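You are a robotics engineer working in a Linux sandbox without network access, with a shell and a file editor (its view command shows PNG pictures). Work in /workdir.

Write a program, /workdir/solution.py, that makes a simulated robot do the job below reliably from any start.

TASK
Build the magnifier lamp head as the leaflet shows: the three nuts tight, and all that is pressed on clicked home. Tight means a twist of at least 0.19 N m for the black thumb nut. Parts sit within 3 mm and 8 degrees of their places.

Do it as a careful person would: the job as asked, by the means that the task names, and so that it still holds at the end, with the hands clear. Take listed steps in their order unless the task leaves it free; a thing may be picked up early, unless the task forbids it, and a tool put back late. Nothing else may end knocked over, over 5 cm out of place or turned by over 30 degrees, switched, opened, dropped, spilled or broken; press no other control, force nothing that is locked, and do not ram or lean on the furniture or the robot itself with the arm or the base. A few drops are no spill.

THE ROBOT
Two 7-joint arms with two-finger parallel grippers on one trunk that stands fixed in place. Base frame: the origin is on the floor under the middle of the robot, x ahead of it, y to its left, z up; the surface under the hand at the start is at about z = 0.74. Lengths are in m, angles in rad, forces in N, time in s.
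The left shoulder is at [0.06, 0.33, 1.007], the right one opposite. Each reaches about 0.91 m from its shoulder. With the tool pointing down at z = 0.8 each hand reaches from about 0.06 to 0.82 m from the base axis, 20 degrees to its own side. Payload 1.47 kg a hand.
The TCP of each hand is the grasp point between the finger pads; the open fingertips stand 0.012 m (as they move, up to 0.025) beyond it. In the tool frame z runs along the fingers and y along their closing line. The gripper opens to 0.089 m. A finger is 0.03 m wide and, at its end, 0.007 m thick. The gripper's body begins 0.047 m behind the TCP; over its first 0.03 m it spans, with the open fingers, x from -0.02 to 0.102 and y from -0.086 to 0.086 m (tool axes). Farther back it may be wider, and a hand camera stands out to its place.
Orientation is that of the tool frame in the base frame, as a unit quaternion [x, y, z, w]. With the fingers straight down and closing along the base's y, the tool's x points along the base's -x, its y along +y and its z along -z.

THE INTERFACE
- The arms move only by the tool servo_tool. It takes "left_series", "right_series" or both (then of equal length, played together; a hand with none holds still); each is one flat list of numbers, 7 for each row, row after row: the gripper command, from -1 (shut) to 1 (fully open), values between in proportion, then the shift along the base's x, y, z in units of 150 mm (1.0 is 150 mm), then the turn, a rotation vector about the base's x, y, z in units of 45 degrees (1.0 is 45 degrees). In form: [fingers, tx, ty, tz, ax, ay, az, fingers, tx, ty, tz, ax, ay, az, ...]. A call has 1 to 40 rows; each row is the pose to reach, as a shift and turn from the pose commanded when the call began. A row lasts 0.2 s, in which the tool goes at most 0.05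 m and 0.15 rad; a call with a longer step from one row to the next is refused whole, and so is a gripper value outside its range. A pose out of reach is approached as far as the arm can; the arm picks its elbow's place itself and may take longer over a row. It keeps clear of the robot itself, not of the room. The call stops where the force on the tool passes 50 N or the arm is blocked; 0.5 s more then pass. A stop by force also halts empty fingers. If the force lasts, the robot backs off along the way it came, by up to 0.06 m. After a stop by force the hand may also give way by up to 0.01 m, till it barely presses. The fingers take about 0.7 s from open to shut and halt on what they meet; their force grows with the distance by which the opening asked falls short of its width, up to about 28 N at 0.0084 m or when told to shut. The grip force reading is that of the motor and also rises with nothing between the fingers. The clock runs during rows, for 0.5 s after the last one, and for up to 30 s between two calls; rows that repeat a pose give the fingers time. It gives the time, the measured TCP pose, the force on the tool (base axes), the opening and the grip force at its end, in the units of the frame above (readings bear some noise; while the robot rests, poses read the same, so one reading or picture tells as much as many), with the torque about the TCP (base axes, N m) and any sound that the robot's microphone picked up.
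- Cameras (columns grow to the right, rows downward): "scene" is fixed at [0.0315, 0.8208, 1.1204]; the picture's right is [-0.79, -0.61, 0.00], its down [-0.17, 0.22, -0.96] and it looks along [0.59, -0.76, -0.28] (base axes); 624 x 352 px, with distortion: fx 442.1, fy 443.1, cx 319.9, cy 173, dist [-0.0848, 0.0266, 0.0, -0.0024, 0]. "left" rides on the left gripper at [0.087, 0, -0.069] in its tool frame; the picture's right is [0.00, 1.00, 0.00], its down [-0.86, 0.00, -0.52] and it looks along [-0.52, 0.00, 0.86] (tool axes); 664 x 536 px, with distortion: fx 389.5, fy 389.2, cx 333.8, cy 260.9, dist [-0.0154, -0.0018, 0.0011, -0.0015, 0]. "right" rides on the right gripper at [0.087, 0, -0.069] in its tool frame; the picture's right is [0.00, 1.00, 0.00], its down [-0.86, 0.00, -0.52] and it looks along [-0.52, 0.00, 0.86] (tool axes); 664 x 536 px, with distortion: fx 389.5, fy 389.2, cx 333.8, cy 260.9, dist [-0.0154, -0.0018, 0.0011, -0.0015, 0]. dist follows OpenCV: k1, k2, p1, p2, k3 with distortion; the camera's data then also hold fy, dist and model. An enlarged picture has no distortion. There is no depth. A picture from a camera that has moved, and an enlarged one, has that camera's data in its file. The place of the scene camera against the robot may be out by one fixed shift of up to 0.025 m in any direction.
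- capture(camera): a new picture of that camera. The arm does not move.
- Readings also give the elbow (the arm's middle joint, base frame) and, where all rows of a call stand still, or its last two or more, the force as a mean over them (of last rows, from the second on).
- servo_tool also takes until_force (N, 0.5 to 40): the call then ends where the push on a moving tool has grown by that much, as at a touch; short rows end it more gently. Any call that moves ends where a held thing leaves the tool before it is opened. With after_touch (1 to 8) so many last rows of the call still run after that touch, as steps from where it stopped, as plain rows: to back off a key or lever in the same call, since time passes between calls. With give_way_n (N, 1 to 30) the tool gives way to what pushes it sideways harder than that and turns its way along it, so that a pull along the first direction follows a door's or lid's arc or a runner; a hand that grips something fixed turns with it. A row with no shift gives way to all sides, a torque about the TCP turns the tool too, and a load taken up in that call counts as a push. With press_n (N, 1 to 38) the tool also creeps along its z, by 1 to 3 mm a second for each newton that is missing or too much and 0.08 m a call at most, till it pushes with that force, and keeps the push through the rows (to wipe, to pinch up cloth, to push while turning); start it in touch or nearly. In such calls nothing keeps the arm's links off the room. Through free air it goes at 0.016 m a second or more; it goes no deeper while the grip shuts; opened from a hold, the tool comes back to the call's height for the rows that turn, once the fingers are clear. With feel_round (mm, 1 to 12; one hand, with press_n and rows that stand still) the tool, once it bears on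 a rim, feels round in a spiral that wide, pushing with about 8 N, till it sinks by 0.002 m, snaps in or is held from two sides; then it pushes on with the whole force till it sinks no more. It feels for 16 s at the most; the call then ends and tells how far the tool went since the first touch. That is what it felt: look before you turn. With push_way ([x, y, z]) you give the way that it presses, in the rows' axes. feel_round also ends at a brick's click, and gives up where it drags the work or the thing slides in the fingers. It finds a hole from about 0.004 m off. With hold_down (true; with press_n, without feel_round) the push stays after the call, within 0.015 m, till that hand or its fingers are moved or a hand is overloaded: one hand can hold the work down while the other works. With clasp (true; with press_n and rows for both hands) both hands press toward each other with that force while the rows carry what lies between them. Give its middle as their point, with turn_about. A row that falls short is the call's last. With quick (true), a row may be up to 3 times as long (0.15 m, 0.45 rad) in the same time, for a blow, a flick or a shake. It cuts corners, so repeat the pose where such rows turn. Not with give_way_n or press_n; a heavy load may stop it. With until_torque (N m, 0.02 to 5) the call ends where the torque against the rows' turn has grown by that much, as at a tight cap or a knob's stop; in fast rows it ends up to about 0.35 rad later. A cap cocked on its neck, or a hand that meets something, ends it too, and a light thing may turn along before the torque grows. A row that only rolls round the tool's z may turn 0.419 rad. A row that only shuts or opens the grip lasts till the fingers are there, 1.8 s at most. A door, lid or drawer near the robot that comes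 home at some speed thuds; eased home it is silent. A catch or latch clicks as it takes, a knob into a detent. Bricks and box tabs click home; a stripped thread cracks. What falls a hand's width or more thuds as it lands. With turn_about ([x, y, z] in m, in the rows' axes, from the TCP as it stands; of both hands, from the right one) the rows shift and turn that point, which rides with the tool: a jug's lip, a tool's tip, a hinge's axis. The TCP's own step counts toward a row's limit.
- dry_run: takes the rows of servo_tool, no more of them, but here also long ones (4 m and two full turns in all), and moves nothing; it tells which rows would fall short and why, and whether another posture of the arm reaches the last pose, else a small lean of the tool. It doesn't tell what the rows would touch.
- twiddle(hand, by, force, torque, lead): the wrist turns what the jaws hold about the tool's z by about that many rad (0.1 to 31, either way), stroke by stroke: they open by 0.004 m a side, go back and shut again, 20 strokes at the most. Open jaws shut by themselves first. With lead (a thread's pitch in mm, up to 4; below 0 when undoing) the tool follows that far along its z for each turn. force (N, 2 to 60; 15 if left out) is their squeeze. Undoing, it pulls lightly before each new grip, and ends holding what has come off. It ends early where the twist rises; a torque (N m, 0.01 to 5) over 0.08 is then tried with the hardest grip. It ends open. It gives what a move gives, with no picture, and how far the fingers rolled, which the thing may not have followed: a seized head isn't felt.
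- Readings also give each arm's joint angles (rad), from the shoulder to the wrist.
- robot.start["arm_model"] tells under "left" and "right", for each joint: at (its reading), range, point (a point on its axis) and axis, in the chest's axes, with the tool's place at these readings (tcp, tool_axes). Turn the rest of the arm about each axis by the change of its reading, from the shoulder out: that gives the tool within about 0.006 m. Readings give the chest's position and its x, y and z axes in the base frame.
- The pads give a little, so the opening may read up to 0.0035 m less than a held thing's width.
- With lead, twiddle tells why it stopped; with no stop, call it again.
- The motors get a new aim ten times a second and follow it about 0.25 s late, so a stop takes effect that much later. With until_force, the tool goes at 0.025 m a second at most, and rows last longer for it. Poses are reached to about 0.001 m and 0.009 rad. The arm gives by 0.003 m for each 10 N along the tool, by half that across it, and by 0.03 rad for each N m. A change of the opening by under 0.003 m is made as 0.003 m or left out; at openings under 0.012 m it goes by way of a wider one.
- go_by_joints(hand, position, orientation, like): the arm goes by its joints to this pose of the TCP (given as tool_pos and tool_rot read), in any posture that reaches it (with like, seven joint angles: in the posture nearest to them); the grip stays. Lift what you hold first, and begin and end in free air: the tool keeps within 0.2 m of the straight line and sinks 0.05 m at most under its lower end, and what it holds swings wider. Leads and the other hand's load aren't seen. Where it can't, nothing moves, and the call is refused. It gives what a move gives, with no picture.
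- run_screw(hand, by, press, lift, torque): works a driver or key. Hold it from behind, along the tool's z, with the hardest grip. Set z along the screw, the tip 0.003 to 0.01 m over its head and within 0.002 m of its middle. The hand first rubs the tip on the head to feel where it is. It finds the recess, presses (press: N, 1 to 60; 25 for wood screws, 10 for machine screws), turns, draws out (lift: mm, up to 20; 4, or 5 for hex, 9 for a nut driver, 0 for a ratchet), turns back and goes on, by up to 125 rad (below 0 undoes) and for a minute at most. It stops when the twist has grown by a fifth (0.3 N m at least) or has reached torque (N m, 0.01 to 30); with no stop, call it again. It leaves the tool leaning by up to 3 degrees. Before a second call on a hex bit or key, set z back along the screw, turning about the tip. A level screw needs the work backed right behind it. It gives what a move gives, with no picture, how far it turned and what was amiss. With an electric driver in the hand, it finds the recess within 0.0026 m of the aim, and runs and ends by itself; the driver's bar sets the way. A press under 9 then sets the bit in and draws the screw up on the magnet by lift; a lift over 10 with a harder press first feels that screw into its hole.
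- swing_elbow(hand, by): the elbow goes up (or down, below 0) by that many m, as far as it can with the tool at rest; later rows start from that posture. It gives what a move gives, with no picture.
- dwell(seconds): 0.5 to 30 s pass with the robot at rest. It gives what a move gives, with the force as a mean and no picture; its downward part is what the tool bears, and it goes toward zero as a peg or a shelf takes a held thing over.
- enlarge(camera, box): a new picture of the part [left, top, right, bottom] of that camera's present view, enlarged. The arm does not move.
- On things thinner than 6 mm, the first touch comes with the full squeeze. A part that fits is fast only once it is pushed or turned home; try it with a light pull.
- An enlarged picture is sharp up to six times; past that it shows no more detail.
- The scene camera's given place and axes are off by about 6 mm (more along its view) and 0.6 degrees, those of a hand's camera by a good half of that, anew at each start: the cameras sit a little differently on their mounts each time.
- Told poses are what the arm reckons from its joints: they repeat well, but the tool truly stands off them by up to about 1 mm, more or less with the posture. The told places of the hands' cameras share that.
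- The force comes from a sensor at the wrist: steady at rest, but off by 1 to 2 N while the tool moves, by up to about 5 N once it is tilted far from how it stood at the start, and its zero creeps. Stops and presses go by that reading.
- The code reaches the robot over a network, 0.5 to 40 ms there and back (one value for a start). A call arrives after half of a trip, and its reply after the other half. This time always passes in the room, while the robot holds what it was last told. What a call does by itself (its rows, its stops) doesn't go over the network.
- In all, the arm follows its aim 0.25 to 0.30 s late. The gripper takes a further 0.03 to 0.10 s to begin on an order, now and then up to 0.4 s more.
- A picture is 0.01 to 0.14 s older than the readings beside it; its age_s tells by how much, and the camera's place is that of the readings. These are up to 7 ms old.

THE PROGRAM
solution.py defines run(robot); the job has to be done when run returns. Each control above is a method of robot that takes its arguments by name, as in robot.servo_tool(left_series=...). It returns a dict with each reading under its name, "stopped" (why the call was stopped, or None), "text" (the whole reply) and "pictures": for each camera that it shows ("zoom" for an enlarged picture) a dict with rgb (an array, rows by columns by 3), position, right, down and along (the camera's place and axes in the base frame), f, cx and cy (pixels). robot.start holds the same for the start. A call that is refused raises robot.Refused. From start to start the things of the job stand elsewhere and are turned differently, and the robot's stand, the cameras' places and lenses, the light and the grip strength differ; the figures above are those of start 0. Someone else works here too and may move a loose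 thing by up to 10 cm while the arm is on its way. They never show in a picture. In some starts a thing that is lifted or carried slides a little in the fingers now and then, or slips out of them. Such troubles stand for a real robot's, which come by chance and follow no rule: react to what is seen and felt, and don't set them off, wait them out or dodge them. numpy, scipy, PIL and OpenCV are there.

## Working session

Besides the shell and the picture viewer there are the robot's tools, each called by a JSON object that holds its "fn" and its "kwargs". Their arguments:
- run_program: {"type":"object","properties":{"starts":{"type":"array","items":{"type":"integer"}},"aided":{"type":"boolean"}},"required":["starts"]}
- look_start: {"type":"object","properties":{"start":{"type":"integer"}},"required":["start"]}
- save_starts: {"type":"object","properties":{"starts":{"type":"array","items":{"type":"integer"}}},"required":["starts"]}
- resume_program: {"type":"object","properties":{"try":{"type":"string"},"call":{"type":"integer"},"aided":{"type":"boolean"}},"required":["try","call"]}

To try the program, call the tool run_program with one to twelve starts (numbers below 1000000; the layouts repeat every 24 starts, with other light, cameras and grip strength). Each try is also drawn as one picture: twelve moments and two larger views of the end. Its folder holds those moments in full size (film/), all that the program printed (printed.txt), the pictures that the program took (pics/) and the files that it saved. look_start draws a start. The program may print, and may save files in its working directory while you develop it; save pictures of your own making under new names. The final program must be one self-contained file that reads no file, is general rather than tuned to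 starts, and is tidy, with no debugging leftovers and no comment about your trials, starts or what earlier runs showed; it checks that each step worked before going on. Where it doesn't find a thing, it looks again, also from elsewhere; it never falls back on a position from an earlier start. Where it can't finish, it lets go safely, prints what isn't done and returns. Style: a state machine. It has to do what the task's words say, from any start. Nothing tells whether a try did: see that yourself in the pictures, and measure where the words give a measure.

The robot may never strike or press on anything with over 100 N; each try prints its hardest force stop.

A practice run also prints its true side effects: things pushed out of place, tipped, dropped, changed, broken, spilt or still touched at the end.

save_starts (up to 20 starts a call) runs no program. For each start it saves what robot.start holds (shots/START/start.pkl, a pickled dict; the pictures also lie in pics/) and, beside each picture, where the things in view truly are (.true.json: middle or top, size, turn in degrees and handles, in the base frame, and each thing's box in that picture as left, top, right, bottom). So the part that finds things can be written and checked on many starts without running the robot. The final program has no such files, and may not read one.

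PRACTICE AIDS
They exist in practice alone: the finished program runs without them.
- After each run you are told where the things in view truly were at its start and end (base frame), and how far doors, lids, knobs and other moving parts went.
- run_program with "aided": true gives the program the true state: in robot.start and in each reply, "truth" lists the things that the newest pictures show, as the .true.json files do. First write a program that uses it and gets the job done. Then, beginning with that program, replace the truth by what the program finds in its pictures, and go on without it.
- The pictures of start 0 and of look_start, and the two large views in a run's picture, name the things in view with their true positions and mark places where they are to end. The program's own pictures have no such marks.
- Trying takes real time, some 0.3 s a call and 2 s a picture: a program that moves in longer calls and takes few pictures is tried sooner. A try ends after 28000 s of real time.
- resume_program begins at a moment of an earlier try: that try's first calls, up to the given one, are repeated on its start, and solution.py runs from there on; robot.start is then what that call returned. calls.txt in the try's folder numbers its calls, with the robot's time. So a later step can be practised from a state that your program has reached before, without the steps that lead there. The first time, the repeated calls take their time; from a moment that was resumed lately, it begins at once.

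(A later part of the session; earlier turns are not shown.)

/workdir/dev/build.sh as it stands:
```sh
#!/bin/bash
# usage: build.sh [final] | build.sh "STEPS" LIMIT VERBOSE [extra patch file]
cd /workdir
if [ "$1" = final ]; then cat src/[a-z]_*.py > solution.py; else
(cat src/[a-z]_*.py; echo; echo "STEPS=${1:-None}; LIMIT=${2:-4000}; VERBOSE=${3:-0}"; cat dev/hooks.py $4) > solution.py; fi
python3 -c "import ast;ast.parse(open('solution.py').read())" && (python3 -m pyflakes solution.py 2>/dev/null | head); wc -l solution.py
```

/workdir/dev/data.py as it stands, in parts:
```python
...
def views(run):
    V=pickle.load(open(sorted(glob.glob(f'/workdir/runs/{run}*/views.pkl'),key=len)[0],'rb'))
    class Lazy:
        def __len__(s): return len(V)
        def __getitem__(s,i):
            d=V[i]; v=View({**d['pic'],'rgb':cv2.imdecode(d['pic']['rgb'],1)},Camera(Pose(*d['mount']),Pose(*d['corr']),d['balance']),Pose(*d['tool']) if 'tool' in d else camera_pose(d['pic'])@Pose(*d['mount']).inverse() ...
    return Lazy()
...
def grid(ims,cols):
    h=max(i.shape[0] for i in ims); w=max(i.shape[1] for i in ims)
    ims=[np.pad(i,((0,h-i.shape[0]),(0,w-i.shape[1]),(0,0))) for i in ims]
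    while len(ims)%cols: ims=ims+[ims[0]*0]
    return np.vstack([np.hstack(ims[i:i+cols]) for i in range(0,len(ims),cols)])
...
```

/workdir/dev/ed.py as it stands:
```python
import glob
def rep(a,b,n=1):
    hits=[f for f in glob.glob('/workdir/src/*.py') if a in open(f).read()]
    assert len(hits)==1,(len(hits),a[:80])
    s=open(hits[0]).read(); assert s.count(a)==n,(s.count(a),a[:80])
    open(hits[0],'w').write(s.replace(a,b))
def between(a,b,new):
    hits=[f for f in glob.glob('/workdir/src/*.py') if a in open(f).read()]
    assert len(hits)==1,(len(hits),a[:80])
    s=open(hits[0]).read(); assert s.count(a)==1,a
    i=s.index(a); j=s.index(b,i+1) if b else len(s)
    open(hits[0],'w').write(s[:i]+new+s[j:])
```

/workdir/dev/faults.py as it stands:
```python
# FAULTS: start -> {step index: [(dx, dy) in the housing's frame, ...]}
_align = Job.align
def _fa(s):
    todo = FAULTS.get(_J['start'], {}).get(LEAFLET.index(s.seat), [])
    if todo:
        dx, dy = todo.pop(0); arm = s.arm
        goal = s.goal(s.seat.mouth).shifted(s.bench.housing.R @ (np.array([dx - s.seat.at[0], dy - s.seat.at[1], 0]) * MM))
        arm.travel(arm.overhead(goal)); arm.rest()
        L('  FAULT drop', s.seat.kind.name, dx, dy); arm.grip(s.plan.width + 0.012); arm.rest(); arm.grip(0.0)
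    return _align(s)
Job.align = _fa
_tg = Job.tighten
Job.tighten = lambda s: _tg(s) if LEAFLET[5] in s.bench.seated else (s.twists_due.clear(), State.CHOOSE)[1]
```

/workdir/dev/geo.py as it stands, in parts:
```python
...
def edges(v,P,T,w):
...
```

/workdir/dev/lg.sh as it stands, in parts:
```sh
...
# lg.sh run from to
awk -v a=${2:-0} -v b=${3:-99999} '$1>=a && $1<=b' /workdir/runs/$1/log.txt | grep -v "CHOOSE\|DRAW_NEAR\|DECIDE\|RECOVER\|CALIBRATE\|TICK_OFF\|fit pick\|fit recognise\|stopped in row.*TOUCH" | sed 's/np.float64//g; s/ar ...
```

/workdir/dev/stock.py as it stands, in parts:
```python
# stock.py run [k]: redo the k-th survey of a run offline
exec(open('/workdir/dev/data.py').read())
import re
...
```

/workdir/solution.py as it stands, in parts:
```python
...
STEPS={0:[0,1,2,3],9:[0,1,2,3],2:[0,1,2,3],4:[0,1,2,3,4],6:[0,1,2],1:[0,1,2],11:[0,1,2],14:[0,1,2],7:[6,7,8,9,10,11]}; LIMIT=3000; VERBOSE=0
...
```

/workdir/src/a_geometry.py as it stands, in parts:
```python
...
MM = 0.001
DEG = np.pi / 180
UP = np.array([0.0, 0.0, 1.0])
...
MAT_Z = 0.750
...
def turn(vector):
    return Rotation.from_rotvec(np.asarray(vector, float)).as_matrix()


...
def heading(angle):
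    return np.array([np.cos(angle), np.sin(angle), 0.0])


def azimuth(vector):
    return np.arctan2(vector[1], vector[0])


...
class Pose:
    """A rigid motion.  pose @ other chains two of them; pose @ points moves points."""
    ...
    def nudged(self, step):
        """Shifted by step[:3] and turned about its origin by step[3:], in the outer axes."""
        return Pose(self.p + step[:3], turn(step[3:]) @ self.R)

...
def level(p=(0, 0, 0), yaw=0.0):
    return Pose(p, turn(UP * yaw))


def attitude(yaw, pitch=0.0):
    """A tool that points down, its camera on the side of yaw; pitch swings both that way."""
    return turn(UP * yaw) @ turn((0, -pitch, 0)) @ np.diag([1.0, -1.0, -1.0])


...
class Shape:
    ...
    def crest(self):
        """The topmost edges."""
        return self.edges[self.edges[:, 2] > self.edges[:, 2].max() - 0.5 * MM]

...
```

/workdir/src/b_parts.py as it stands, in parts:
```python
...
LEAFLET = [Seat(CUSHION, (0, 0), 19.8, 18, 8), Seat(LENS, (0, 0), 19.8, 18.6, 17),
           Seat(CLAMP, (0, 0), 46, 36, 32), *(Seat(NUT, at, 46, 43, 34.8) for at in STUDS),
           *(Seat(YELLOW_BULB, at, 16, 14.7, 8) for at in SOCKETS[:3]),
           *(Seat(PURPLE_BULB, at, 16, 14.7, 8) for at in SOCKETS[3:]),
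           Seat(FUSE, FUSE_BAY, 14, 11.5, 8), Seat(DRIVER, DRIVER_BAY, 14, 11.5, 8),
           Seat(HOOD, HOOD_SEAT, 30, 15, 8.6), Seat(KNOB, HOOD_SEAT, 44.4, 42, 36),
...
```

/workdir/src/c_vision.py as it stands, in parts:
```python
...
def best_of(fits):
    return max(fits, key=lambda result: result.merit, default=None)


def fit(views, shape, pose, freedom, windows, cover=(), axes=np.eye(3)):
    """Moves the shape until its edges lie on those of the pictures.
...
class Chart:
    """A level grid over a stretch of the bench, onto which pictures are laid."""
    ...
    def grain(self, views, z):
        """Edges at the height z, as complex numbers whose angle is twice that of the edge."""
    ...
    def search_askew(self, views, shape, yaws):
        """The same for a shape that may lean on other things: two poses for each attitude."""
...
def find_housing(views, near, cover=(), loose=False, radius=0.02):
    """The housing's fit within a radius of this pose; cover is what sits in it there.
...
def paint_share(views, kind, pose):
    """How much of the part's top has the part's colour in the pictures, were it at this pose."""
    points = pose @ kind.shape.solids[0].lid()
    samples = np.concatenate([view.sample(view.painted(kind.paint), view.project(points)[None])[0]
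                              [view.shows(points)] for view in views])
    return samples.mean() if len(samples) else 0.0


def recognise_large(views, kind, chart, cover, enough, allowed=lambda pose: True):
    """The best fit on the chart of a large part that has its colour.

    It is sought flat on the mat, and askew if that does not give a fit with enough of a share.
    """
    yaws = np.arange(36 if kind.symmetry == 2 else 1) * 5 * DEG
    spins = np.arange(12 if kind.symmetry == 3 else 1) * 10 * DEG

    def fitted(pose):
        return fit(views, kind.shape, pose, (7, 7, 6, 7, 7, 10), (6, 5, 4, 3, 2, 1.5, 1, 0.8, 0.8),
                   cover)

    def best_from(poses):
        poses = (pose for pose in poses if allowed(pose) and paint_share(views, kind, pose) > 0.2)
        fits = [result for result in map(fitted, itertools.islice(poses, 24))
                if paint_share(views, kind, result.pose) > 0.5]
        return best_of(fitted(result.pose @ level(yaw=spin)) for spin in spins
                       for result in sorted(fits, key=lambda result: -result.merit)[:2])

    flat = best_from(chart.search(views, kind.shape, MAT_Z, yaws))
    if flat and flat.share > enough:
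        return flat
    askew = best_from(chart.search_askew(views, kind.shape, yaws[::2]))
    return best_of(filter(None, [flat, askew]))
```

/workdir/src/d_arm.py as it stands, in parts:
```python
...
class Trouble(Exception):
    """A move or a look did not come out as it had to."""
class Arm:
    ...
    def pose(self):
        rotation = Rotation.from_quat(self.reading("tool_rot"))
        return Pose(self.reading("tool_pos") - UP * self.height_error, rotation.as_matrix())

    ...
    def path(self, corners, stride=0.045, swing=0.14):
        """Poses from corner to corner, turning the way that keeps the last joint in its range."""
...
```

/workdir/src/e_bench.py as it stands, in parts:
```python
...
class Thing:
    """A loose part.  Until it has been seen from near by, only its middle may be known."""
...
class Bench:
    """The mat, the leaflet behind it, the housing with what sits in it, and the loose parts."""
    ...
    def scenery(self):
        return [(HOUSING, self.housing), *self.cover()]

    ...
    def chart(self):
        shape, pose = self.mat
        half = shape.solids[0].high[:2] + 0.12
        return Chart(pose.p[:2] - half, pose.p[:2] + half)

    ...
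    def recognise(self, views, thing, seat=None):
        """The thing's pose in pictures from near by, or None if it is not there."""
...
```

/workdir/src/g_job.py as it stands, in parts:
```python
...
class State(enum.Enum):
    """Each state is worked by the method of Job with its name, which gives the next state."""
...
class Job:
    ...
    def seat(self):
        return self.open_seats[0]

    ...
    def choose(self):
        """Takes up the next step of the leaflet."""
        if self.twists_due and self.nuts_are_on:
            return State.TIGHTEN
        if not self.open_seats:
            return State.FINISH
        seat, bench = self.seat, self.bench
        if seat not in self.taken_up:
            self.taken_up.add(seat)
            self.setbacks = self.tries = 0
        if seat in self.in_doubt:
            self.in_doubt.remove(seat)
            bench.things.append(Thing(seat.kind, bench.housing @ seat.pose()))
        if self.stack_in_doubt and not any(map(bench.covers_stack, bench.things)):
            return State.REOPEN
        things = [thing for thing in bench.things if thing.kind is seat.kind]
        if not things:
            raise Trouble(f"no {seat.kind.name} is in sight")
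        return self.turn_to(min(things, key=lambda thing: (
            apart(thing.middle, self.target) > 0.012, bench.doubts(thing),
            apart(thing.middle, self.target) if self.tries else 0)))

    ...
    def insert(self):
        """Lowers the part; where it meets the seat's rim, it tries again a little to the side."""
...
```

View /tmp/a.png

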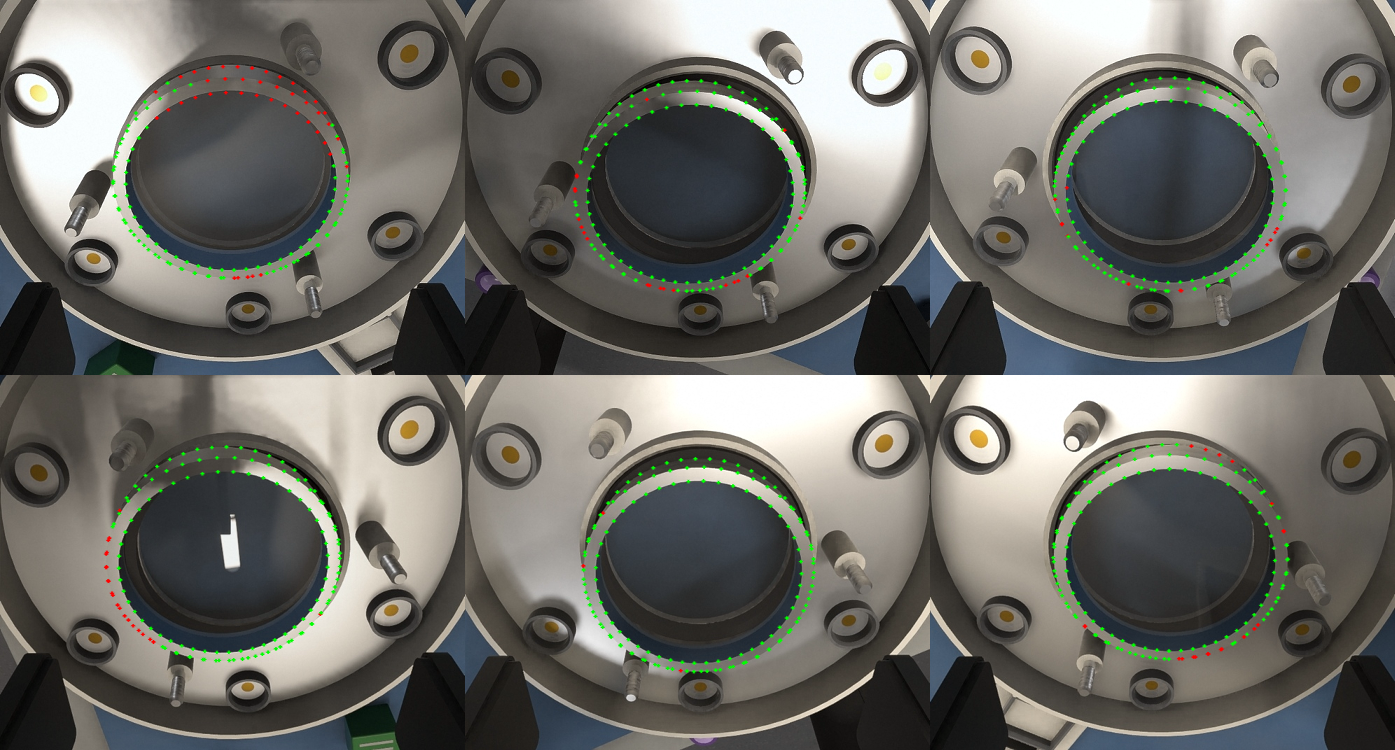

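```bash
cd /workdir; for r in 040_start6 040_start14 040_start1 040_start2 040_start4 040_start11 038_start0 038_start9; do echo == $r; grep "recognise \(magn\|cush\|clamp\)\|FAULT\|stock" runs/$r/log.txt | sed 's/np.float64//g; s/array//g; s/  */ /g; s/thumb ([-0-9,]*)//g; s/\(yellow\|purple\|fuse\|lamp d\|dimmer\|neck h\|diffus\)([-0-9,]*)//g; s/  */ /g; s/housing.*//' | cut -c1-150 | awk 'NR>3' | head -9; done
```

```text
== 040_start6
 210.1 recognise magnifier lens [36, 37, 38] (([ 621.1, -322. , 757.5]), 0.1, (-1.1)) was [ 621.5 -322.1 757.3] TRUE [ 621. -323. 757.] T0 y-90.0 0.1s
 243.5 FAULT askew magnifier lens (30, 52)
 254.8 recognise clamp ring [43, 44, 45] (([ 730.9, -182. , 756.5]), 0.0, (0.1)) was [ 731.4 -181.7 755.9] TRUE [ 741. -183. 756.] T0 y-90.0 0.1s
 306.4 recognise clamp ring [50, 51, 52] (([605.5, 8. , 789.7]), 3.7, (-0.1)) was [605.8 8.6 791.7] TRUE [616. 7. 790.] T4 y-90.0 0.4s
 348.5 recognise clamp ring [54, 55, 56] (([ 674.5, -321.6, 756.5]), 0.0, (-29.6)) was [ 674.3 -321.7 756.7] TRUE [ 683. -327. 756.] T0 y-120.0 0.1s
 405.9 recognise clamp ring [61, 62, 63] (([605.8, 8.1, 789.8]), 3.7, (-0.2)) was [605.8 8.4 790.3] TRUE [616. 7. 790.] T4 y-90.0 0.4s
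 455.2 recognise clamp ring [65, 66, 67] (([ 675.2, -321.8, 756.6]), 0.1, (-28.9)) was [ 675. -322.2 756.7] TRUE [ 684. -328. 756.] T0 y-119.0 0.1s
 518.6 recognise clamp ring [72, 73, 74] (([605.6, 8. , 789.7]), 3.7, (-0.2)) was [605.6 8.1 790.6] TRUE [616. 7. 790.] T4 y-90.0 0.4s
 559.0 recognise clamp ring [76, 77, 78] (([ 674.7, -321.8, 756.5]), 0.1, (-29.4)) was [ 674.7 -322. 756.7] TRUE [ 684. -328. 756.] T0 y-119.0 0.1s
== 040_start14
 211.5 recognise magnifier lens [36, 37, 38] (([ 527.4, -291.5, 757.6]), 0.0, (1.5)) was [ 527.6 -291.6 757.3] TRUE [ 527. -292. 757.] T0 y-23.0 0.1s
 276.4 FAULT askew magnifier lens (-22, 0)
 289.4 recognise clamp ring [52, 53, 54] (([ 731.3, -132.5, 756.4]), 0.1, (0.1)) was [ 731.3 -132.1 756.4] TRUE [ 741. -133. 756.] T0 y-90.0 0.1s
 346.0 recognise clamp ring [59, 60, 61] (([606.9, 57.2, 790.2]), 4.2, (0.1)) was [606.4 57.1 792.1] TRUE [617. 57. 789.] T4 y-90.0 0.4s
 397.9 recognise clamp ring [63, 64, 65] (([ 557.1, -270.6, 756.6]), 0.1, (-30.1)) was [ 557. -271. 756.4] TRUE [ 566. -276. 756.] T0 y-120.0 0.1s
 442.5 recognise clamp ring [70, 71, 72] (([607. , 57.9, 790.1]), 4.1, (0.1)) was [606.5 58. 791.9] TRUE [617. 57. 789.] T4 y-90.0 0.4s
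 492.6 recognise clamp ring [74, 75, 76] (([ 558. , -271.4, 756.5]), 0.1, (-29.9)) was [ 558. -270.9 756.2] TRUE [ 567. -277. 756.] T0 y-120.0 0.1s
 572.5 recognise clamp ring [82, 83, 84] (([606.8, 57.4, 790.1]), 4.1, (0.1)) was [605.5 57.8 791.6] TRUE [617. 57. 789.] T4 y-90.0 0.4s
 613.7 recognise clamp ring [86, 87, 88] (([ 557.3, -270.6, 756.3]), 0.1, (-29.7)) was [ 557.2 -270.3 756.7] TRUE [ 566. -276. 756.] T0 y-120.0 0.1s
== 040_start1
 196.6 recognise magnifier lens [33, 34, 35] (([ 636.3, -299.8, 757.2]), 0.1, (-0.9)) was [ 636.4 -299.3 757.4] TRUE [ 636. -300. 757.] T0 y-66.0 0.1s
 290.0 stock [40, 41, 42, 43, 44, 45, 46, 47] magnif(665,-287) clamp (732,-133) 
 309.5 recognise magnifier lens [49, 50, 51] None was [606.2 57.1 774.7] TRUE [ 664. -287. 757.] T0 y-66.0 3.0s
 327.0 recognise magnifier lens [52, 53, 54] (([ 664.3, -287.4, 757.6]), 0.2, (-1.7)) was [ 664.5 -287.2 757.5] TRUE [ 664. -287. 757.] T0 y-66.0 0.1s
 413.4 stock [59, 60, 61, 62, 63, 64, 65, 66] magnif(664,-287) clamp (731,-133) 
 433.6 recognise magnifier lens [68, 69, 70] None was [606.3 57.1 774.6] TRUE [ 664. -287. 757.] T0 y-66.0 3.1s
 449.5 recognise magnifier lens [71, 72, 73] (([ 664.3, -287.2, 757.4]), 0.1, (-0.5)) was [ 664.5 -287.1 757.7] TRUE [ 664. -287. 757.] T0 y-66.0 0.1s
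 536.2 stock [78, 79, 80, 81, 82, 83, 84, 85] magnif(665,-286) clamp (731,-133) 
 555.9 recognise magnifier lens [87, 88, 89] None was [606.3 57.1 774.5] TRUE [ 664. -286. 757.] T0 y-64.0 3.1s
== 040_start2
 205.3 recognise magnifier lens [36, 37, 38] (([ 601.4, -278.7, 757.4]), 0.1, (0.5)) was [ 602. -279.1 757.6] TRUE [ 601. -279. 757.] T0 y58.0 0.1s
 252.0 FAULT askew magnifier lens (-5, 2)
 263.1 recognise clamp ring [46, 47, 48] (([ 731.2, -132.6, 756.2]), 0.1, (0.1)) was [ 731.8 -132.4 757.1] TRUE [ 741. -133. 756.] T0 y-90.0 0.1s
 323.1 recognise clamp ring [53, 54, 55] (([606.1, 58. , 789.7]), 2.8, (0.0)) was [606.6 58.5 792.3] TRUE [616. 58. 789.] T3 y-90.0 0.4s
 323.1 FAULT blind
 669.1 recognise clamp ring [71, 72, 73] (([606.5, 58.2, 790. ]), 2.8, (0.3)) was [606.3 57.7 788.3] TRUE [616. 58. 789.] T3 y-90.0 0.4s
 683.7 recognise clamp ring [74, 75, 76] (([606.4, 58.3, 789.7]), 2.6, (0.4)) was [606.5 58.2 790. ] TRUE [616. 58. 789.] T3 y-90.0 0.4s
 1024.1 recognise clamp ring [79, 80, 81] (([606.6, 58.2, 789.7]), 2.7, (0.3)) was [606.4 58.3 789.7] TRUE [616. 58. 789.] T3 y-90.0 0.4s
 1062.8 recognise magnifier lens [83, 84, 85] (([601.8, 59.6, 776. ]), 2.7, (-1.8)) was [606.3 58. 774.3] TRUE [601. 59. 776.] T3 y87.0 2.7s
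== 040_start4
 211.3 recognise magnifier lens [36, 37, 38] (([ 621. , -222.6, 757.7]), 0.1, (3.4)) was [ 621.1 -222.7 757.6] TRUE [ 621. -223. 757.] T0 y-90.0 0.1s
 260.1 FAULT askew magnifier lens (3, 4.5)
 271.7 recognise clamp ring [46, 47, 48] (([731. , -82.6, 756.5]), 0.1, (0.7)) was [731.6 -81.2 755.9] TRUE [741. -83. 756.] T0 y-90.0 0.1s
 332.9 recognise clamp ring [53, 54, 55] (([606. , 107.5, 789.9]), 3.3, (0.4)) was [605.8 107.9 789. ] TRUE [616. 107. 790.] T3 y-90.0 0.5s
 332.9 FAULT blind
 522.8 recognise clamp ring [69, 70, 71] (([606.7, 107.3, 790.1]), 3.0, (0.3)) was [606.1 107.3 788.6] TRUE [617. 107. 790.] T3 y-90.0 0.4s
 522.8 FAULT blind
 560.3 recognise clamp ring [77, 78, 79] (([606.6, 107.2, 790.4]), 2.8, (0.4)) was [606.2 107.5 788.6] TRUE [617. 107. 790.] T3 y-90.0 0.4s
 575.9 recognise clamp ring [80, 81, 82] (([606.2, 107.1, 790.3]), 2.8, (0.8)) was [606.6 107.2 790.4] TRUE [617. 107. 790.] T3 y-90.0 0.4s
== 040_start11
 236.2 stock [33, 34, 35, 36, 37, 38, 39, 40] magnif(616,-191) clamp (781,-183) 
 256.2 recognise magnifier lens [42, 43, 44] None was [655.3 8. 774.4] TRUE [ 617. -191. 757.] T0 y3.0 2.9s
 273.8 recognise magnifier lens [45, 46, 47] (([ 616.3, -191.3, 757.8]), 0.1, (0.6)) was [ 616.1 -191.3 756.5] TRUE [ 617. -191. 757.] T0 y3.0 0.1s
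 378.2 stock [52, 53, 54, 55, 56, 57, 58, 59] magnif(617,-169) clamp (781,-183) 
 397.9 recognise magnifier lens [61, 62, 63] None was [655.4 8. 774.3] TRUE [ 617. -169. 757.] T0 y1.0 2.9s
 415.9 recognise magnifier lens [64, 65, 66] (([ 617.1, -169.3, 757.6]), 0.1, (2.2)) was [ 616.9 -169.5 757.2] TRUE [ 617. -169. 757.] T0 y1.0 0.1s
 518.1 stock [71, 72, 73, 74, 75, 76, 77, 78] magnif(616,-190) clamp (781,-183) 
 537.7 recognise magnifier lens [80, 81, 82] None was [655.5 7.7 774.3] TRUE [ 617. -191. 757.] T0 y-1.0 2.8s
 554.5 recognise magnifier lens [83, 84, 85] (([ 616.3, -190.3, 757.7]), 0.2, (-0.9)) was [ 615.8 -190.3 756.5] TRUE [ 617. -191. 757.] T0 y-1.0 0.1s
== 038_start0
 199.0 recognise magnifier lens [36, 37, 38] (([ 526.1, -309. , 757.7]), 0.2, (0.1)) was [ 526.2 -309. 757.8] TRUE [ 526. -309. 757.] T0 y35.0 0.1s
 277.7 recognise magnifier lens [52, 53, 54] (([606.2, 56.8, 774.9]), 0.0, (0.2)) was [605.9 57. 774.8] TRUE [606. 57. 774.] T0 y75.0 0.1s
 288.2 recognise clamp ring [55, 56, 57] (([ 731.2, -133. , 756.8]), 0.1, (0.1)) was [ 730.9 -132.8 756.5] TRUE [ 741. -133. 756.] T0 y-90.0 0.1s
 343.8 recognise clamp ring [62, 63, 64] (([607.8, 58.1, 789.8]), 3.6, (0.3)) was [606.4 56.7 788.9] TRUE [618. 58. 790.] T4 y-90.0 0.4s
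 402.5 recognise clamp ring [69, 70, 71] (([607.8, 57.8, 789.8]), 3.6, (-0.6)) was [608.1 58.1 791.8] TRUE [618. 58. 790.] T4 y-91.0 0.4s
 456.7 recognise clamp ring [76, 77, 78] (([607.8, 57.7, 789.7]), 3.6, (-0.5)) was [608.4 58.5 792. ] TRUE [618. 58. 790.] T4 y-90.0 0.4s
 510.8 recognise clamp ring [83, 84, 85] (([607.5, 58.1, 789.9]), 3.6, (-0.2)) was [607.9 58.4 792. ] TRUE [618. 58. 790.] T4 y-90.0 0.4s
 556.1 recognise clamp ring [90, 91, 92] (([607.6, 57.4, 789.9]), 3.6, (-0.2)) was [607.7 58.1 792. ] TRUE [618. 57. 790.] T4 y-90.0 0.4s
 606.3 recognise clamp ring [97, 98, 99] (([607.9, 58.3, 789.9]), 3.6, (-0.2)) was [608. 58.9 791.4] TRUE [618. 58. 790.] T4 y-90.0 0.4s
== 038_start9
 236.7 recognise magnifier lens [39, 40, 41] (([ 671.2, -323.2, 757.4]), 0.1, (3.0)) was [ 671.6 -322.3 757. ] TRUE [ 671. -323. 757.] T0 y-90.0 0.1s
 301.3 recognise magnifier lens [49, 50, 51] (([622.3, -8.5, 774.6]), 0.3, (1.4)) was [621.9 -8.5 774.7] TRUE [622. -8. 774.] T0 y-61.0 0.1s
 311.0 recognise clamp ring [52, 53, 54] (([ 820.2, -181. , 756.4]), 0.2, (62.8)) was [ 820.4 -180.6 756.2] TRUE [ 810. -182. 756.] T0 y93.0 0.1s
 354.0 recognise clamp ring [59, 60, 61] (([622.8, -8.3, 788.5]), 0.1, (1.3)) was [622.7 -8.8 788.5] TRUE [618. -17. 788.] T0 y151.0 0.4s
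 714.9 stock [80, 81, 82, 83, 84, 85, 86, 87] 
```

```bash
cd /workdir; python3 - <<'E'
exec(open('/workdir/dev/data.py').read())
ims=[]
for r,n in (('040_start6',51),('040_start14',60),('038_start0',63),('040_start1',50),('038_start0',59),('040_start6',47)):
    v=views(r)[n]; im=cv2.resize(v.rgb[::-1,::-1,::-1],None,fx=.6,fy=.6,interpolation=cv2.INTER_AREA).copy(); cv2.putText(im,f'{r} {n}',(3,14),0,.5,(0,255,255),1); ims.append(im)
    print(r,n,[(t['name'],t['centre'],t['tilt']) for t in v.d['truth'] if 'lens' in t['name'] or 'cushion' in t['name']])
cv2.imwrite('/tmp/a.png',grid(ims,3))
E
```

```text
040_start6 51 [('cushion ring', [0.605, 0.007, 0.762], 0), ('magnifier lens', [0.636, 0.058, 0.781], 7)]
040_start14 60 [('cushion ring', [0.605, 0.057, 0.762], 0), ('magnifier lens', [0.585, 0.057, 0.778], 4)]
038_start0 63 [('cushion ring', [0.608, 0.059, 0.762], 0), ('magnifier lens', [0.644, 0.11, 0.781], 8)]
040_start1 50 [('cushion ring', [0.575, 0.058, 0.774], 15), ('magnifier lens', [0.664, -0.287, 0.757], 0)]
038_start0 59 [('cushion ring', [0.606, 0.057, 0.762], 0), ('magnifier lens', [0.606, 0.057, 0.774], 0)]
040_start6 47 [('cushion ring', [0.605, 0.007, 0.762], 0), ('magnifier lens', [0.636, 0.058, 0.781], 7)]
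```

View /tmp/a.png

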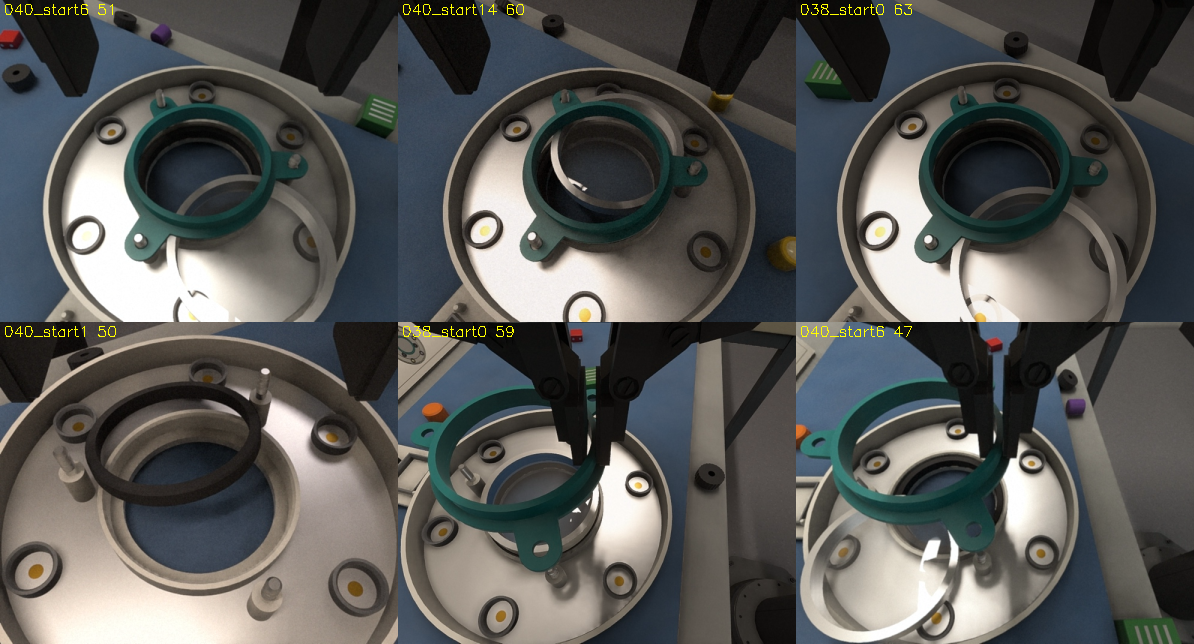

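```bash
cd /workdir; cat > dev/rings.py <<'E'
# rings lying askew on the housing: recognise from near-by views centred on the seat
exec(open('/workdir/dev/data.py').read())
from multiprocessing import Pool
CASES=[('040_start9',83,1,0),('040_start9',95,1,0),('040_start9',98,1,0),('040_start9',110,1,0),('040_start9',122,1,0),('040_start2',83,1,0),
 ('040_start6',50,1,1),('040_start6',61,1,1),('040_start14',59,1,1),('040_start14',70,1,1),('038_start0',62,1,1),('038_start0',69,1,1),
 ('040_start1',49,0,0),('040_start1',68,0,0),('040_start1',87,0,0),
 ('040_start1',49,1,0),('040_start11',42,1,0),('040_start11',61,0,0),('040_start9',98,0,0)]
exec(open('/workdir/dev/rings_more.py').read()) if os.path.exists('/workdir/dev/rings_more.py') else None
def one(c):
    run,n,step,clamp=c; V=views(run); vs=[V[n+i] for i in range(3)]; seat=LEAFLET[step]; kind=seat.kind
    h=[f for f in vs[0].d['fits'] if f[2]=='housing'][-1]; b=Bench(level(h[3],Pose(h[3],h[4]).yaw))
    if step and run not in ('040_start1','040_start11'): b.seated[LEAFLET[0]]=LEAFLET[0].pose()
    if clamp: b.seated[LEAFLET[2]]=LEAFLET[2].pose(33.5)
    t=time.process_time(); p=b.recognise(vs,Thing(kind,b.housing@seat.pose()),seat); t=time.process_time()-t
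    tr=[(np.array(q['centre'])*1e3,q['tilt']) for q in vs[0].d['truth'] if q['name']==kind.name]
    r=p and fit(vs,kind.shape,p,(1,)*6,(0.8,),b.scenery())
    return f"{run} {n} {kind.name[:7]} true {tr and tr[0][0]} T{tr and tr[0][1]} seat {b.housing.p[:2]*1e3} -> "+(f"{p@kind.shape.middle*1e3} T{p.tilt/DEG:.1f} {r.share:.2f}" if p else 'None')+f' {t:.1f}s'
if __name__=='__main__':
    for l in Pool(8).map(one,CASES): print(l)
E
nproc; OMP_NUM_THREADS=1 python3 dev/rings.py
```

```text
2
040_start9 83 magnifi true [625. -17. 776.] T2 seat [628.4 -19.5] -> None 3.1s
040_start9 95 magnifi true [625. -17. 776.] T2 seat [626.9 -20.1] -> None 3.0s
040_start9 98 magnifi true [625. -17. 776.] T2 seat [626.7 -20.2] -> None 3.1s
040_start9 110 magnifi true [625. -17. 776.] T2 seat [628.3 -19.3] -> None 3.1s
040_start9 122 magnifi true [625. -17. 776.] T2 seat [626.9 -20.1] -> None 3.1s
040_start2 83 magnifi true [601.  59. 776.] T3 seat [606.3  57.9] -> [601.8  59.6 776. ] T2.7 0.90 3.1s
040_start6 50 magnifi true [636.  58. 781.] T7 seat [605.6   7.9] -> [635.6  59.  781. ] T7.5 0.89 3.8s
040_start6 61 magnifi true [636.  58. 781.] T7 seat [605.6   8. ] -> [635.6  59.1 781.1] T7.5 0.90 3.8s
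040_start14 59 magnifi true [585.  57. 778.] T4 seat [606.   57.6] -> None 3.6s
040_start14 70 magnifi true [585.  57. 778.] T4 seat [606.   57.8] -> None 3.5s
038_start0 62 magnifi true [644. 110. 781.] T8 seat [607.8  58.4] -> [643.9 110.2 781.5] T7.9 0.92 3.7s
038_start0 69 magnifi true [644. 110. 781.] T8 seat [607.8  58.2] -> [643.9 109.9 781.5] T7.9 0.93 3.8s
040_start1 49 cushion true [575.  58. 774.] T15 seat [606.4  57.1] -> None 3.4s
040_start1 68 cushion true [572.  58. 773.] T14 seat [606.3  57. ] -> [572.3  57.6 773.3] T14.4 0.99 3.3s
040_start1 87 cushion true [571.  58. 773.] T14 seat [606.3  57.1] -> [571.   57.8 773. ] T14.1 0.99 3.4s
040_start1 49 magnifi true [ 664. -287.  757.] T0 seat [606.4  57.1] -> None 3.2s
040_start11 42 magnifi true [ 617. -191.  757.] T0 seat [655.5   7.9] -> None 3.0s
040_start11 61 cushion true [ 545. -349.  754.] T0 seat [655.4   7.9] -> None 2.0s
040_start9 98 cushion true [628. -20. 762.] T0 seat [626.7 -20.2] -> None 2.9s
```

```bash
cd /workdir; cp -r src src_bak_0330; cat > /tmp/e.py <<'E'
import sys; sys.path.insert(0,'/workdir/dev')
from ed import *
rep('''def recognise_large(views, kind, chart, cover, enough, allowed=lambda pose: True):''','''def shaken(views, shape, result, cover):
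    """A poor fit may have caught on the edges of other things, so it is begun anew round about."""
    steps = [np.append(np.multiply(shift, 3.5 * MM), 0 * UP)
             for shift in itertools.product((-1, 0, 1), repeat=3)]
    steps += [np.append(UP * rise * MM, 4 * DEG * heading(angle))
              for rise in (-3, 0, 3) for angle in np.arange(6) * np.pi / 3]
    while result.share < 0.75:
        other = best_of(fit(views, shape, result.pose.nudged(step), (4,) * 6,
                            (3, 2, 1.5, 1, 0.8, 0.8), cover) for step in steps)
        if other.merit < result.merit + 5:
            break
        result = other
    return result


def recognise_large(views, kind, chart, cover, enough, allowed=lambda pose: True):''')
rep('''    askew = best_from(chart.search_askew(views, kind.shape, yaws[::2]))
    return best_of(filter(None, [flat, askew]))''','''    askew = best_from(chart.search_askew(views, kind.shape, yaws[::2]))
    return best_of(filter(None, [flat, askew and shaken(views, kind.shape, askew, cover)]))''')
E
python3 /tmp/e.py; sed -i 's/Pool(8)/Pool(2)/' dev/rings.py; OMP_NUM_THREADS=1 python3 dev/rings.py | cut -c1-170; grep -n "def nudged" -A6 src/a_geometry.py
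```

```text
040_start9 83 magnifi true [625. -17. 776.] T2 seat [628.4 -19.5] -> None 8.1s
040_start9 95 magnifi true [625. -17. 776.] T2 seat [626.9 -20.1] -> None 8.3s
040_start9 98 magnifi true [625. -17. 776.] T2 seat [626.7 -20.2] -> None 6.7s
040_start9 110 magnifi true [625. -17. 776.] T2 seat [628.3 -19.3] -> None 4.8s
040_start9 122 magnifi true [625. -17. 776.] T2 seat [626.9 -20.1] -> [623.7 -18.1 776. ] T2.3 0.88 6.6s
040_start2 83 magnifi true [601.  59. 776.] T3 seat [606.3  57.9] -> [601.8  59.6 776. ] T2.7 0.90 2.8s
040_start6 50 magnifi true [636.  58. 781.] T7 seat [605.6   7.9] -> [635.6  59.  781. ] T7.5 0.89 3.6s
040_start6 61 magnifi true [636.  58. 781.] T7 seat [605.6   8. ] -> [635.6  59.1 781.1] T7.5 0.90 3.5s
040_start14 59 magnifi true [585.  57. 778.] T4 seat [606.   57.6] -> [585.4  57.9 777.7] T4.3 0.85 7.6s
040_start14 70 magnifi true [585.  57. 778.] T4 seat [606.   57.8] -> None 3.2s
038_start0 62 magnifi true [644. 110. 781.] T8 seat [607.8  58.4] -> [643.9 110.2 781.5] T7.9 0.92 3.3s
038_start0 69 magnifi true [644. 110. 781.] T8 seat [607.8  58.2] -> [643.9 109.9 781.5] T7.9 0.93 3.6s
040_start1 49 cushion true [575.  58. 774.] T15 seat [606.4  57.1] -> [575.   57.9 774. ] T15.4 0.98 4.8s
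040_start1 68 cushion true [572.  58. 773.] T14 seat [606.3  57. ] -> [572.3  57.6 773.3] T14.4 0.99 2.9s
040_start1 87 cushion true [571.  58. 773.] T14 seat [606.3  57.1] -> [571.   57.8 773. ] T14.1 0.99 2.9s
040_start1 49 magnifi true [ 664. -287.  757.] T0 seat [606.4  57.1] -> None 6.8s
040_start11 42 magnifi true [ 617. -191.  757.] T0 seat [655.5   7.9] -> None 6.4s
040_start11 61 cushion true [ 545. -349.  754.] T0 seat [655.4   7.9] -> None 1.8s
040_start9 98 cushion true [628. -20. 762.] T0 seat [626.7 -20.2] -> None 2.8s
82:    def nudged(self, step):
83-        """Shifted by step[:3] and turned about its origin by step[3:], in the outer axes."""
84-        return Pose(self.p + step[:3], turn(step[3:]) @ self.R)
85-
86-    @property
87-    def yaw(self):
88-        return azimuth(self.R[:, 0])
```

```bash
cd /workdir; cp src_bak_0330/* src/; cat > /tmp/t.py <<'E'
exec(open('/workdir/dev/rings.py').read().split("def one")[0])
def search(self, views, shape, step, layer, stride, thin):
    edges, (rows, columns) = shape.crest[::thin], self.x.shape
    reach = np.linalg.norm(edges[:, :2], axis=1).max()
    pad = int(shape.radius / self.CELL) + 12
    H=int(0.04/layer)+1
    grains = np.array([np.pad(self.grain(views, MAT_Z + i * layer), pad) for i in range(int(0.13/layer))], np.complex64)
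    leans = [0 * UP] + [ring * step / reach * heading(i * np.pi / 3 / ring) for ring in range(1,int(27.1*MM/step)+1) for i in range(6 * ring)]
    found = []
    for R in map(turn,leans):
        foot = (shape.points @ R[2]).min()
        cells = (edges[:, :3] @ R.T - UP * foot) / (self.CELL, self.CELL, layer) + (pad, pad, 0)
        ways = np.exp(-2j * azimuth(R @ edges[:, 3:].T)).astype(np.complex64)
        score = sum((grains[k:k + H, j:j + rows:stride, i:i + columns:stride] * way).real for (i, j, k), way in zip(np.round(cells).astype(int), ways))
        for _ in range(2):
            k, j, i = np.unravel_index(score.argmax(), score.shape)
            place = self.x[stride * j, stride * i], self.y[stride * j, stride * i], MAT_Z + k * layer - foot
            found.append((score[k, j, i]/len(edges), Pose(place, R)))
            w=16//stride; score[:, max(j - w, 0):j + w+1, max(i - w, 0):i + w+1] = -np.inf
    return sorted(found, key=lambda pair: -pair[0])
def one(c):
    run,n,step,clamp=c; V=views(run); vs=[V[n+i] for i in range(3)]; seat=LEAFLET[step]; kind=seat.kind
    h=[f for f in vs[0].d['fits'] if f[2]=='housing'][-1]; b=Bench(level(h[3],Pose(h[3],h[4]).yaw))
    if clamp: b.seated[LEAFLET[2]]=LEAFLET[2].pose(33.5)
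    tr=np.array([q['centre'] for q in vs[0].d['truth'] if q['name']==kind.name][0]); span=kind.shape.radius+0.04
    chart=Chart(b.housing.p[:2]-span,b.housing.p[:2]+span); out=f'{run} {n} crest {len(kind.shape.crest)}:'
    for cfg in ((9*MM,5*MM,2,1),(4.5*MM,2.5*MM,2,2),(4.5*MM,2.5*MM,1,3),(3*MM,2.5*MM,2,2)):
        t=time.process_time(); F=search(chart,vs,kind.shape,*cfg); t=time.process_time()-t
        F=[(s,p) for s,p in F if paint_share(vs,kind,p)>0.2][:24]; res=[]
        for w in ((6, 5, 4, 3, 2, 1.5, 1, 0.8, 0.8),(3,2,1.5,1,.8,.8)):
            ok=[i for i,(s,p) in enumerate(F) for r in [fit(vs,kind.shape,p,(7,7,6,7,7,10),w,b.scenery())] if r.share>0.7]
            res.append(f'{ok[0] if ok else "-"}/{len(ok)}')
        out+=f' | {t:.1f}s {res}'
    return out
for l in Pool(2).imap(one,[CASES[i] for i in (0,1,2,3,8,9,12)]): print(l)
E
OMP_NUM_THREADS=1 python3 /tmp/t.py
```

```text
040_start9 83 crest 96: | 0.3s ['-/0', '-/0'] | 0.6s ['-/0', '-/0'] | 0.8s ['0/3', '0/3'] | 1.0s ['-/0', '1/2']
040_start9 95 crest 96: | 0.3s ['-/0', '-/0'] | 0.6s ['0/2', '0/2'] | 0.9s ['0/3', '0/3'] | 1.0s ['0/6', '0/5']
040_start9 98 crest 96: | 0.2s ['-/0', '-/0'] | 0.5s ['0/2', '0/2'] | 0.9s ['3/2', '3/2'] | 1.0s ['1/4', '1/4']
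040_start9 110 crest 96: | 0.2s ['-/0', '-/0'] | 0.5s ['3/1', '3/1'] | 0.8s ['0/2', '0/2'] | 0.9s ['4/2', '1/3']
040_start14 59 crest 96: | 0.2s ['-/0', '-/0'] | 0.5s ['-/0', '-/0'] | 0.8s ['-/0', '-/0'] | 1.0s ['-/0', '-/0']
040_start14 70 crest 96: | 0.3s ['-/0', '-/0'] | 0.7s ['-/0', '-/0'] | 0.8s ['-/0', '-/0'] | 1.0s ['-/0', '-/0']
040_start1 49 crest 48: | 0.2s ['-/0', '-/0'] | 0.3s ['1/3', '1/1'] | 0.5s ['0/3', '0/1'] | 0.6s ['1/8', '1/4']
```

```bash
cd /workdir; cat > /tmp/e.py <<'E'
import sys; sys.path.insert(0,'/workdir/dev')
from ed import *
between('''    def search_askew(self, views, shape, yaws):''','''def find_housing(''','''    def search_askew(self, views, shape, yaws):
        """The same for a shape that may lean on other things: two poses for each attitude.

        It goes in finer steps where there are few places and yaws to try.
        """
        stride, rings = (1, 9) if len(yaws) * self.x.size < 50000 else (2, 3)
        edges, layer, (rows, columns) = shape.crest[::3 - stride], 2.5 * MM * stride, self.x.shape
        steepest = 27 * MM / np.linalg.norm(edges[:, :2], axis=1).max()
        pad, lifts, spread = int(shape.radius / self.CELL) + 12, 16 // stride + 1, 16 // stride
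        grains = np.array([np.pad(self.grain(views, MAT_Z + z), pad)
                           for z in np.arange(0, 0.13, layer)], np.complex64)
        leans = [0 * UP] + [steepest * ring / rings * heading(i * np.pi / 3 / ring)
                            for ring in range(1, rings + 1) for i in range(6 * ring)]
        found = []
        for R in (turn(lean) @ turn(UP * yaw) for lean, yaw in itertools.product(leans, yaws)):
            foot = (shape.points @ R[2]).min()
            cells = (edges[:, :3] @ R.T - UP * foot) / (self.CELL, self.CELL, layer) + (pad, pad, 0)
            ways = np.exp(-2j * azimuth(R @ edges[:, 3:].T)).astype(np.complex64)
            score = sum((grains[k:k + lifts, j:j + rows:stride, i:i + columns:stride] * way).real
                        for (i, j, k), way in zip(np.round(cells).astype(int), ways))
            for _ in range(2):
                k, j, i = np.unravel_index(score.argmax(), score.shape)
                place = self.low + np.multiply((i, j), stride * self.CELL)
                found.append((score[k, j, i], Pose((*place, MAT_Z + k * layer - foot), R)))
                score[:, max(j - spread, 0):j + spread, max(i - spread, 0):i + spread] = -np.inf
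        return [pose for _, pose in sorted(found, key=lambda pair: -pair[0])]


''')
E
python3 /tmp/e.py; OMP_NUM_THREADS=1 python3 dev/rings.py | cut -c1-170
```

```text
040_start9 83 magnifi true [625. -17. 776.] T2 seat [628.4 -19.5] -> [625.3 -17.6 775.7] T2.7 0.82 4.3s
040_start9 95 magnifi true [625. -17. 776.] T2 seat [626.9 -20.1] -> [623.8 -18.2 776.2] T2.3 0.90 4.4s
040_start9 98 magnifi true [625. -17. 776.] T2 seat [626.7 -20.2] -> [623.6 -18.3 776.2] T2.4 0.91 4.4s
040_start9 110 magnifi true [625. -17. 776.] T2 seat [628.3 -19.3] -> [625.1 -17.4 776. ] T2.4 0.93 4.3s
040_start9 122 magnifi true [625. -17. 776.] T2 seat [626.9 -20.1] -> [623.7 -18.2 776. ] T2.3 0.90 4.4s
040_start2 83 magnifi true [601.  59. 776.] T3 seat [606.3  57.9] -> [601.8  59.6 776. ] T2.7 0.90 4.5s
040_start6 50 magnifi true [636.  58. 781.] T7 seat [605.6   7.9] -> [635.6  59.  781. ] T7.6 0.89 7.1s
040_start6 61 magnifi true [636.  58. 781.] T7 seat [605.6   8. ] -> [635.6  59.1 781.1] T7.5 0.90 6.9s
040_start14 59 magnifi true [585.  57. 778.] T4 seat [606.   57.6] -> [585.4  57.9 777.7] T4.3 0.86 6.4s
040_start14 70 magnifi true [585.  57. 778.] T4 seat [606.   57.8] -> [585.4  58.1 777.5] T4.1 0.83 6.9s
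038_start0 62 magnifi true [644. 110. 781.] T8 seat [607.8  58.4] -> [643.9 110.2 781.4] T7.9 0.93 6.9s
038_start0 69 magnifi true [644. 110. 781.] T8 seat [607.8  58.2] -> [643.9 109.9 781.5] T7.9 0.93 6.6s
040_start1 49 cushion true [575.  58. 774.] T15 seat [606.4  57.1] -> [575.   57.9 774. ] T15.4 1.00 3.2s
040_start1 68 cushion true [572.  58. 773.] T14 seat [606.3  57. ] -> [572.3  57.6 773.3] T14.4 0.99 3.2s
040_start1 87 cushion true [571.  58. 773.] T14 seat [606.3  57.1] -> [571.   57.8 773. ] T14.1 1.00 3.2s
040_start1 49 magnifi true [ 664. -287.  757.] T0 seat [606.4  57.1] -> None 4.3s
040_start11 42 magnifi true [ 617. -191.  757.] T0 seat [655.5   7.9] -> None 4.1s
040_start11 61 cushion true [ 545. -349.  754.] T0 seat [655.4   7.9] -> None 7.3s
040_start9 98 cushion true [628. -20. 762.] T0 seat [626.7 -20.2] -> None 3.4s
```

```bash
cd /workdir; cat > /tmp/e.py <<'E'
import sys; sys.path.insert(0,'/workdir/dev')
from ed import *
rep('''        if self.stack_in_doubt and not any(map(bench.covers_stack, bench.things)):
            return State.REOPEN
        things = [thing for thing in bench.things if thing.kind is seat.kind]
        if not things:
            raise Trouble(f"no {seat.kind.name} is in sight")
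''','''        things = [thing for thing in bench.things if thing.kind is seat.kind]
        if not things:
            raise Trouble(f"no {seat.kind.name} is in sight")
        if self.stack_in_doubt and not any(map(bench.covers_stack, bench.things)):
            return State.REOPEN
''')
E
python3 /tmp/e.py
cat >> dev/stackfaults.py <<'E'
_non = Job.nuts_are_on
Job.nuts_are_on = property(lambda s: _non.fget(s) and not (isinstance(STEPS, dict) and STEPS.get(_J['start']) and max(STEPS[_J['start']]) < 3))
E
(echo "FAULTS={}; BLIND={}; ASKEW={6:{1:(30,52)},14:{1:(-22,0)},1:{0:(-30,0)},11:{0:None},3:{1:(8,-8)},5:{1:(-40,-70)},8:{0:(4,3)},10:{1:(0,-95)},12:{0:(50,40)},13:{2:(20,10)},16:{0:(-9,-6)}}"; cat dev/faults.py dev/stackfaults.py) > /tmp/f3.py
dev/build.sh "{**{k:[0,1,2] for k in (6,14,1,11,3,5,8,10,12,16)},9:[0,1,2,3],13:[0,1,2,3]}" 2200 0 /tmp/f3.py
```

```text
2795 solution.py
```

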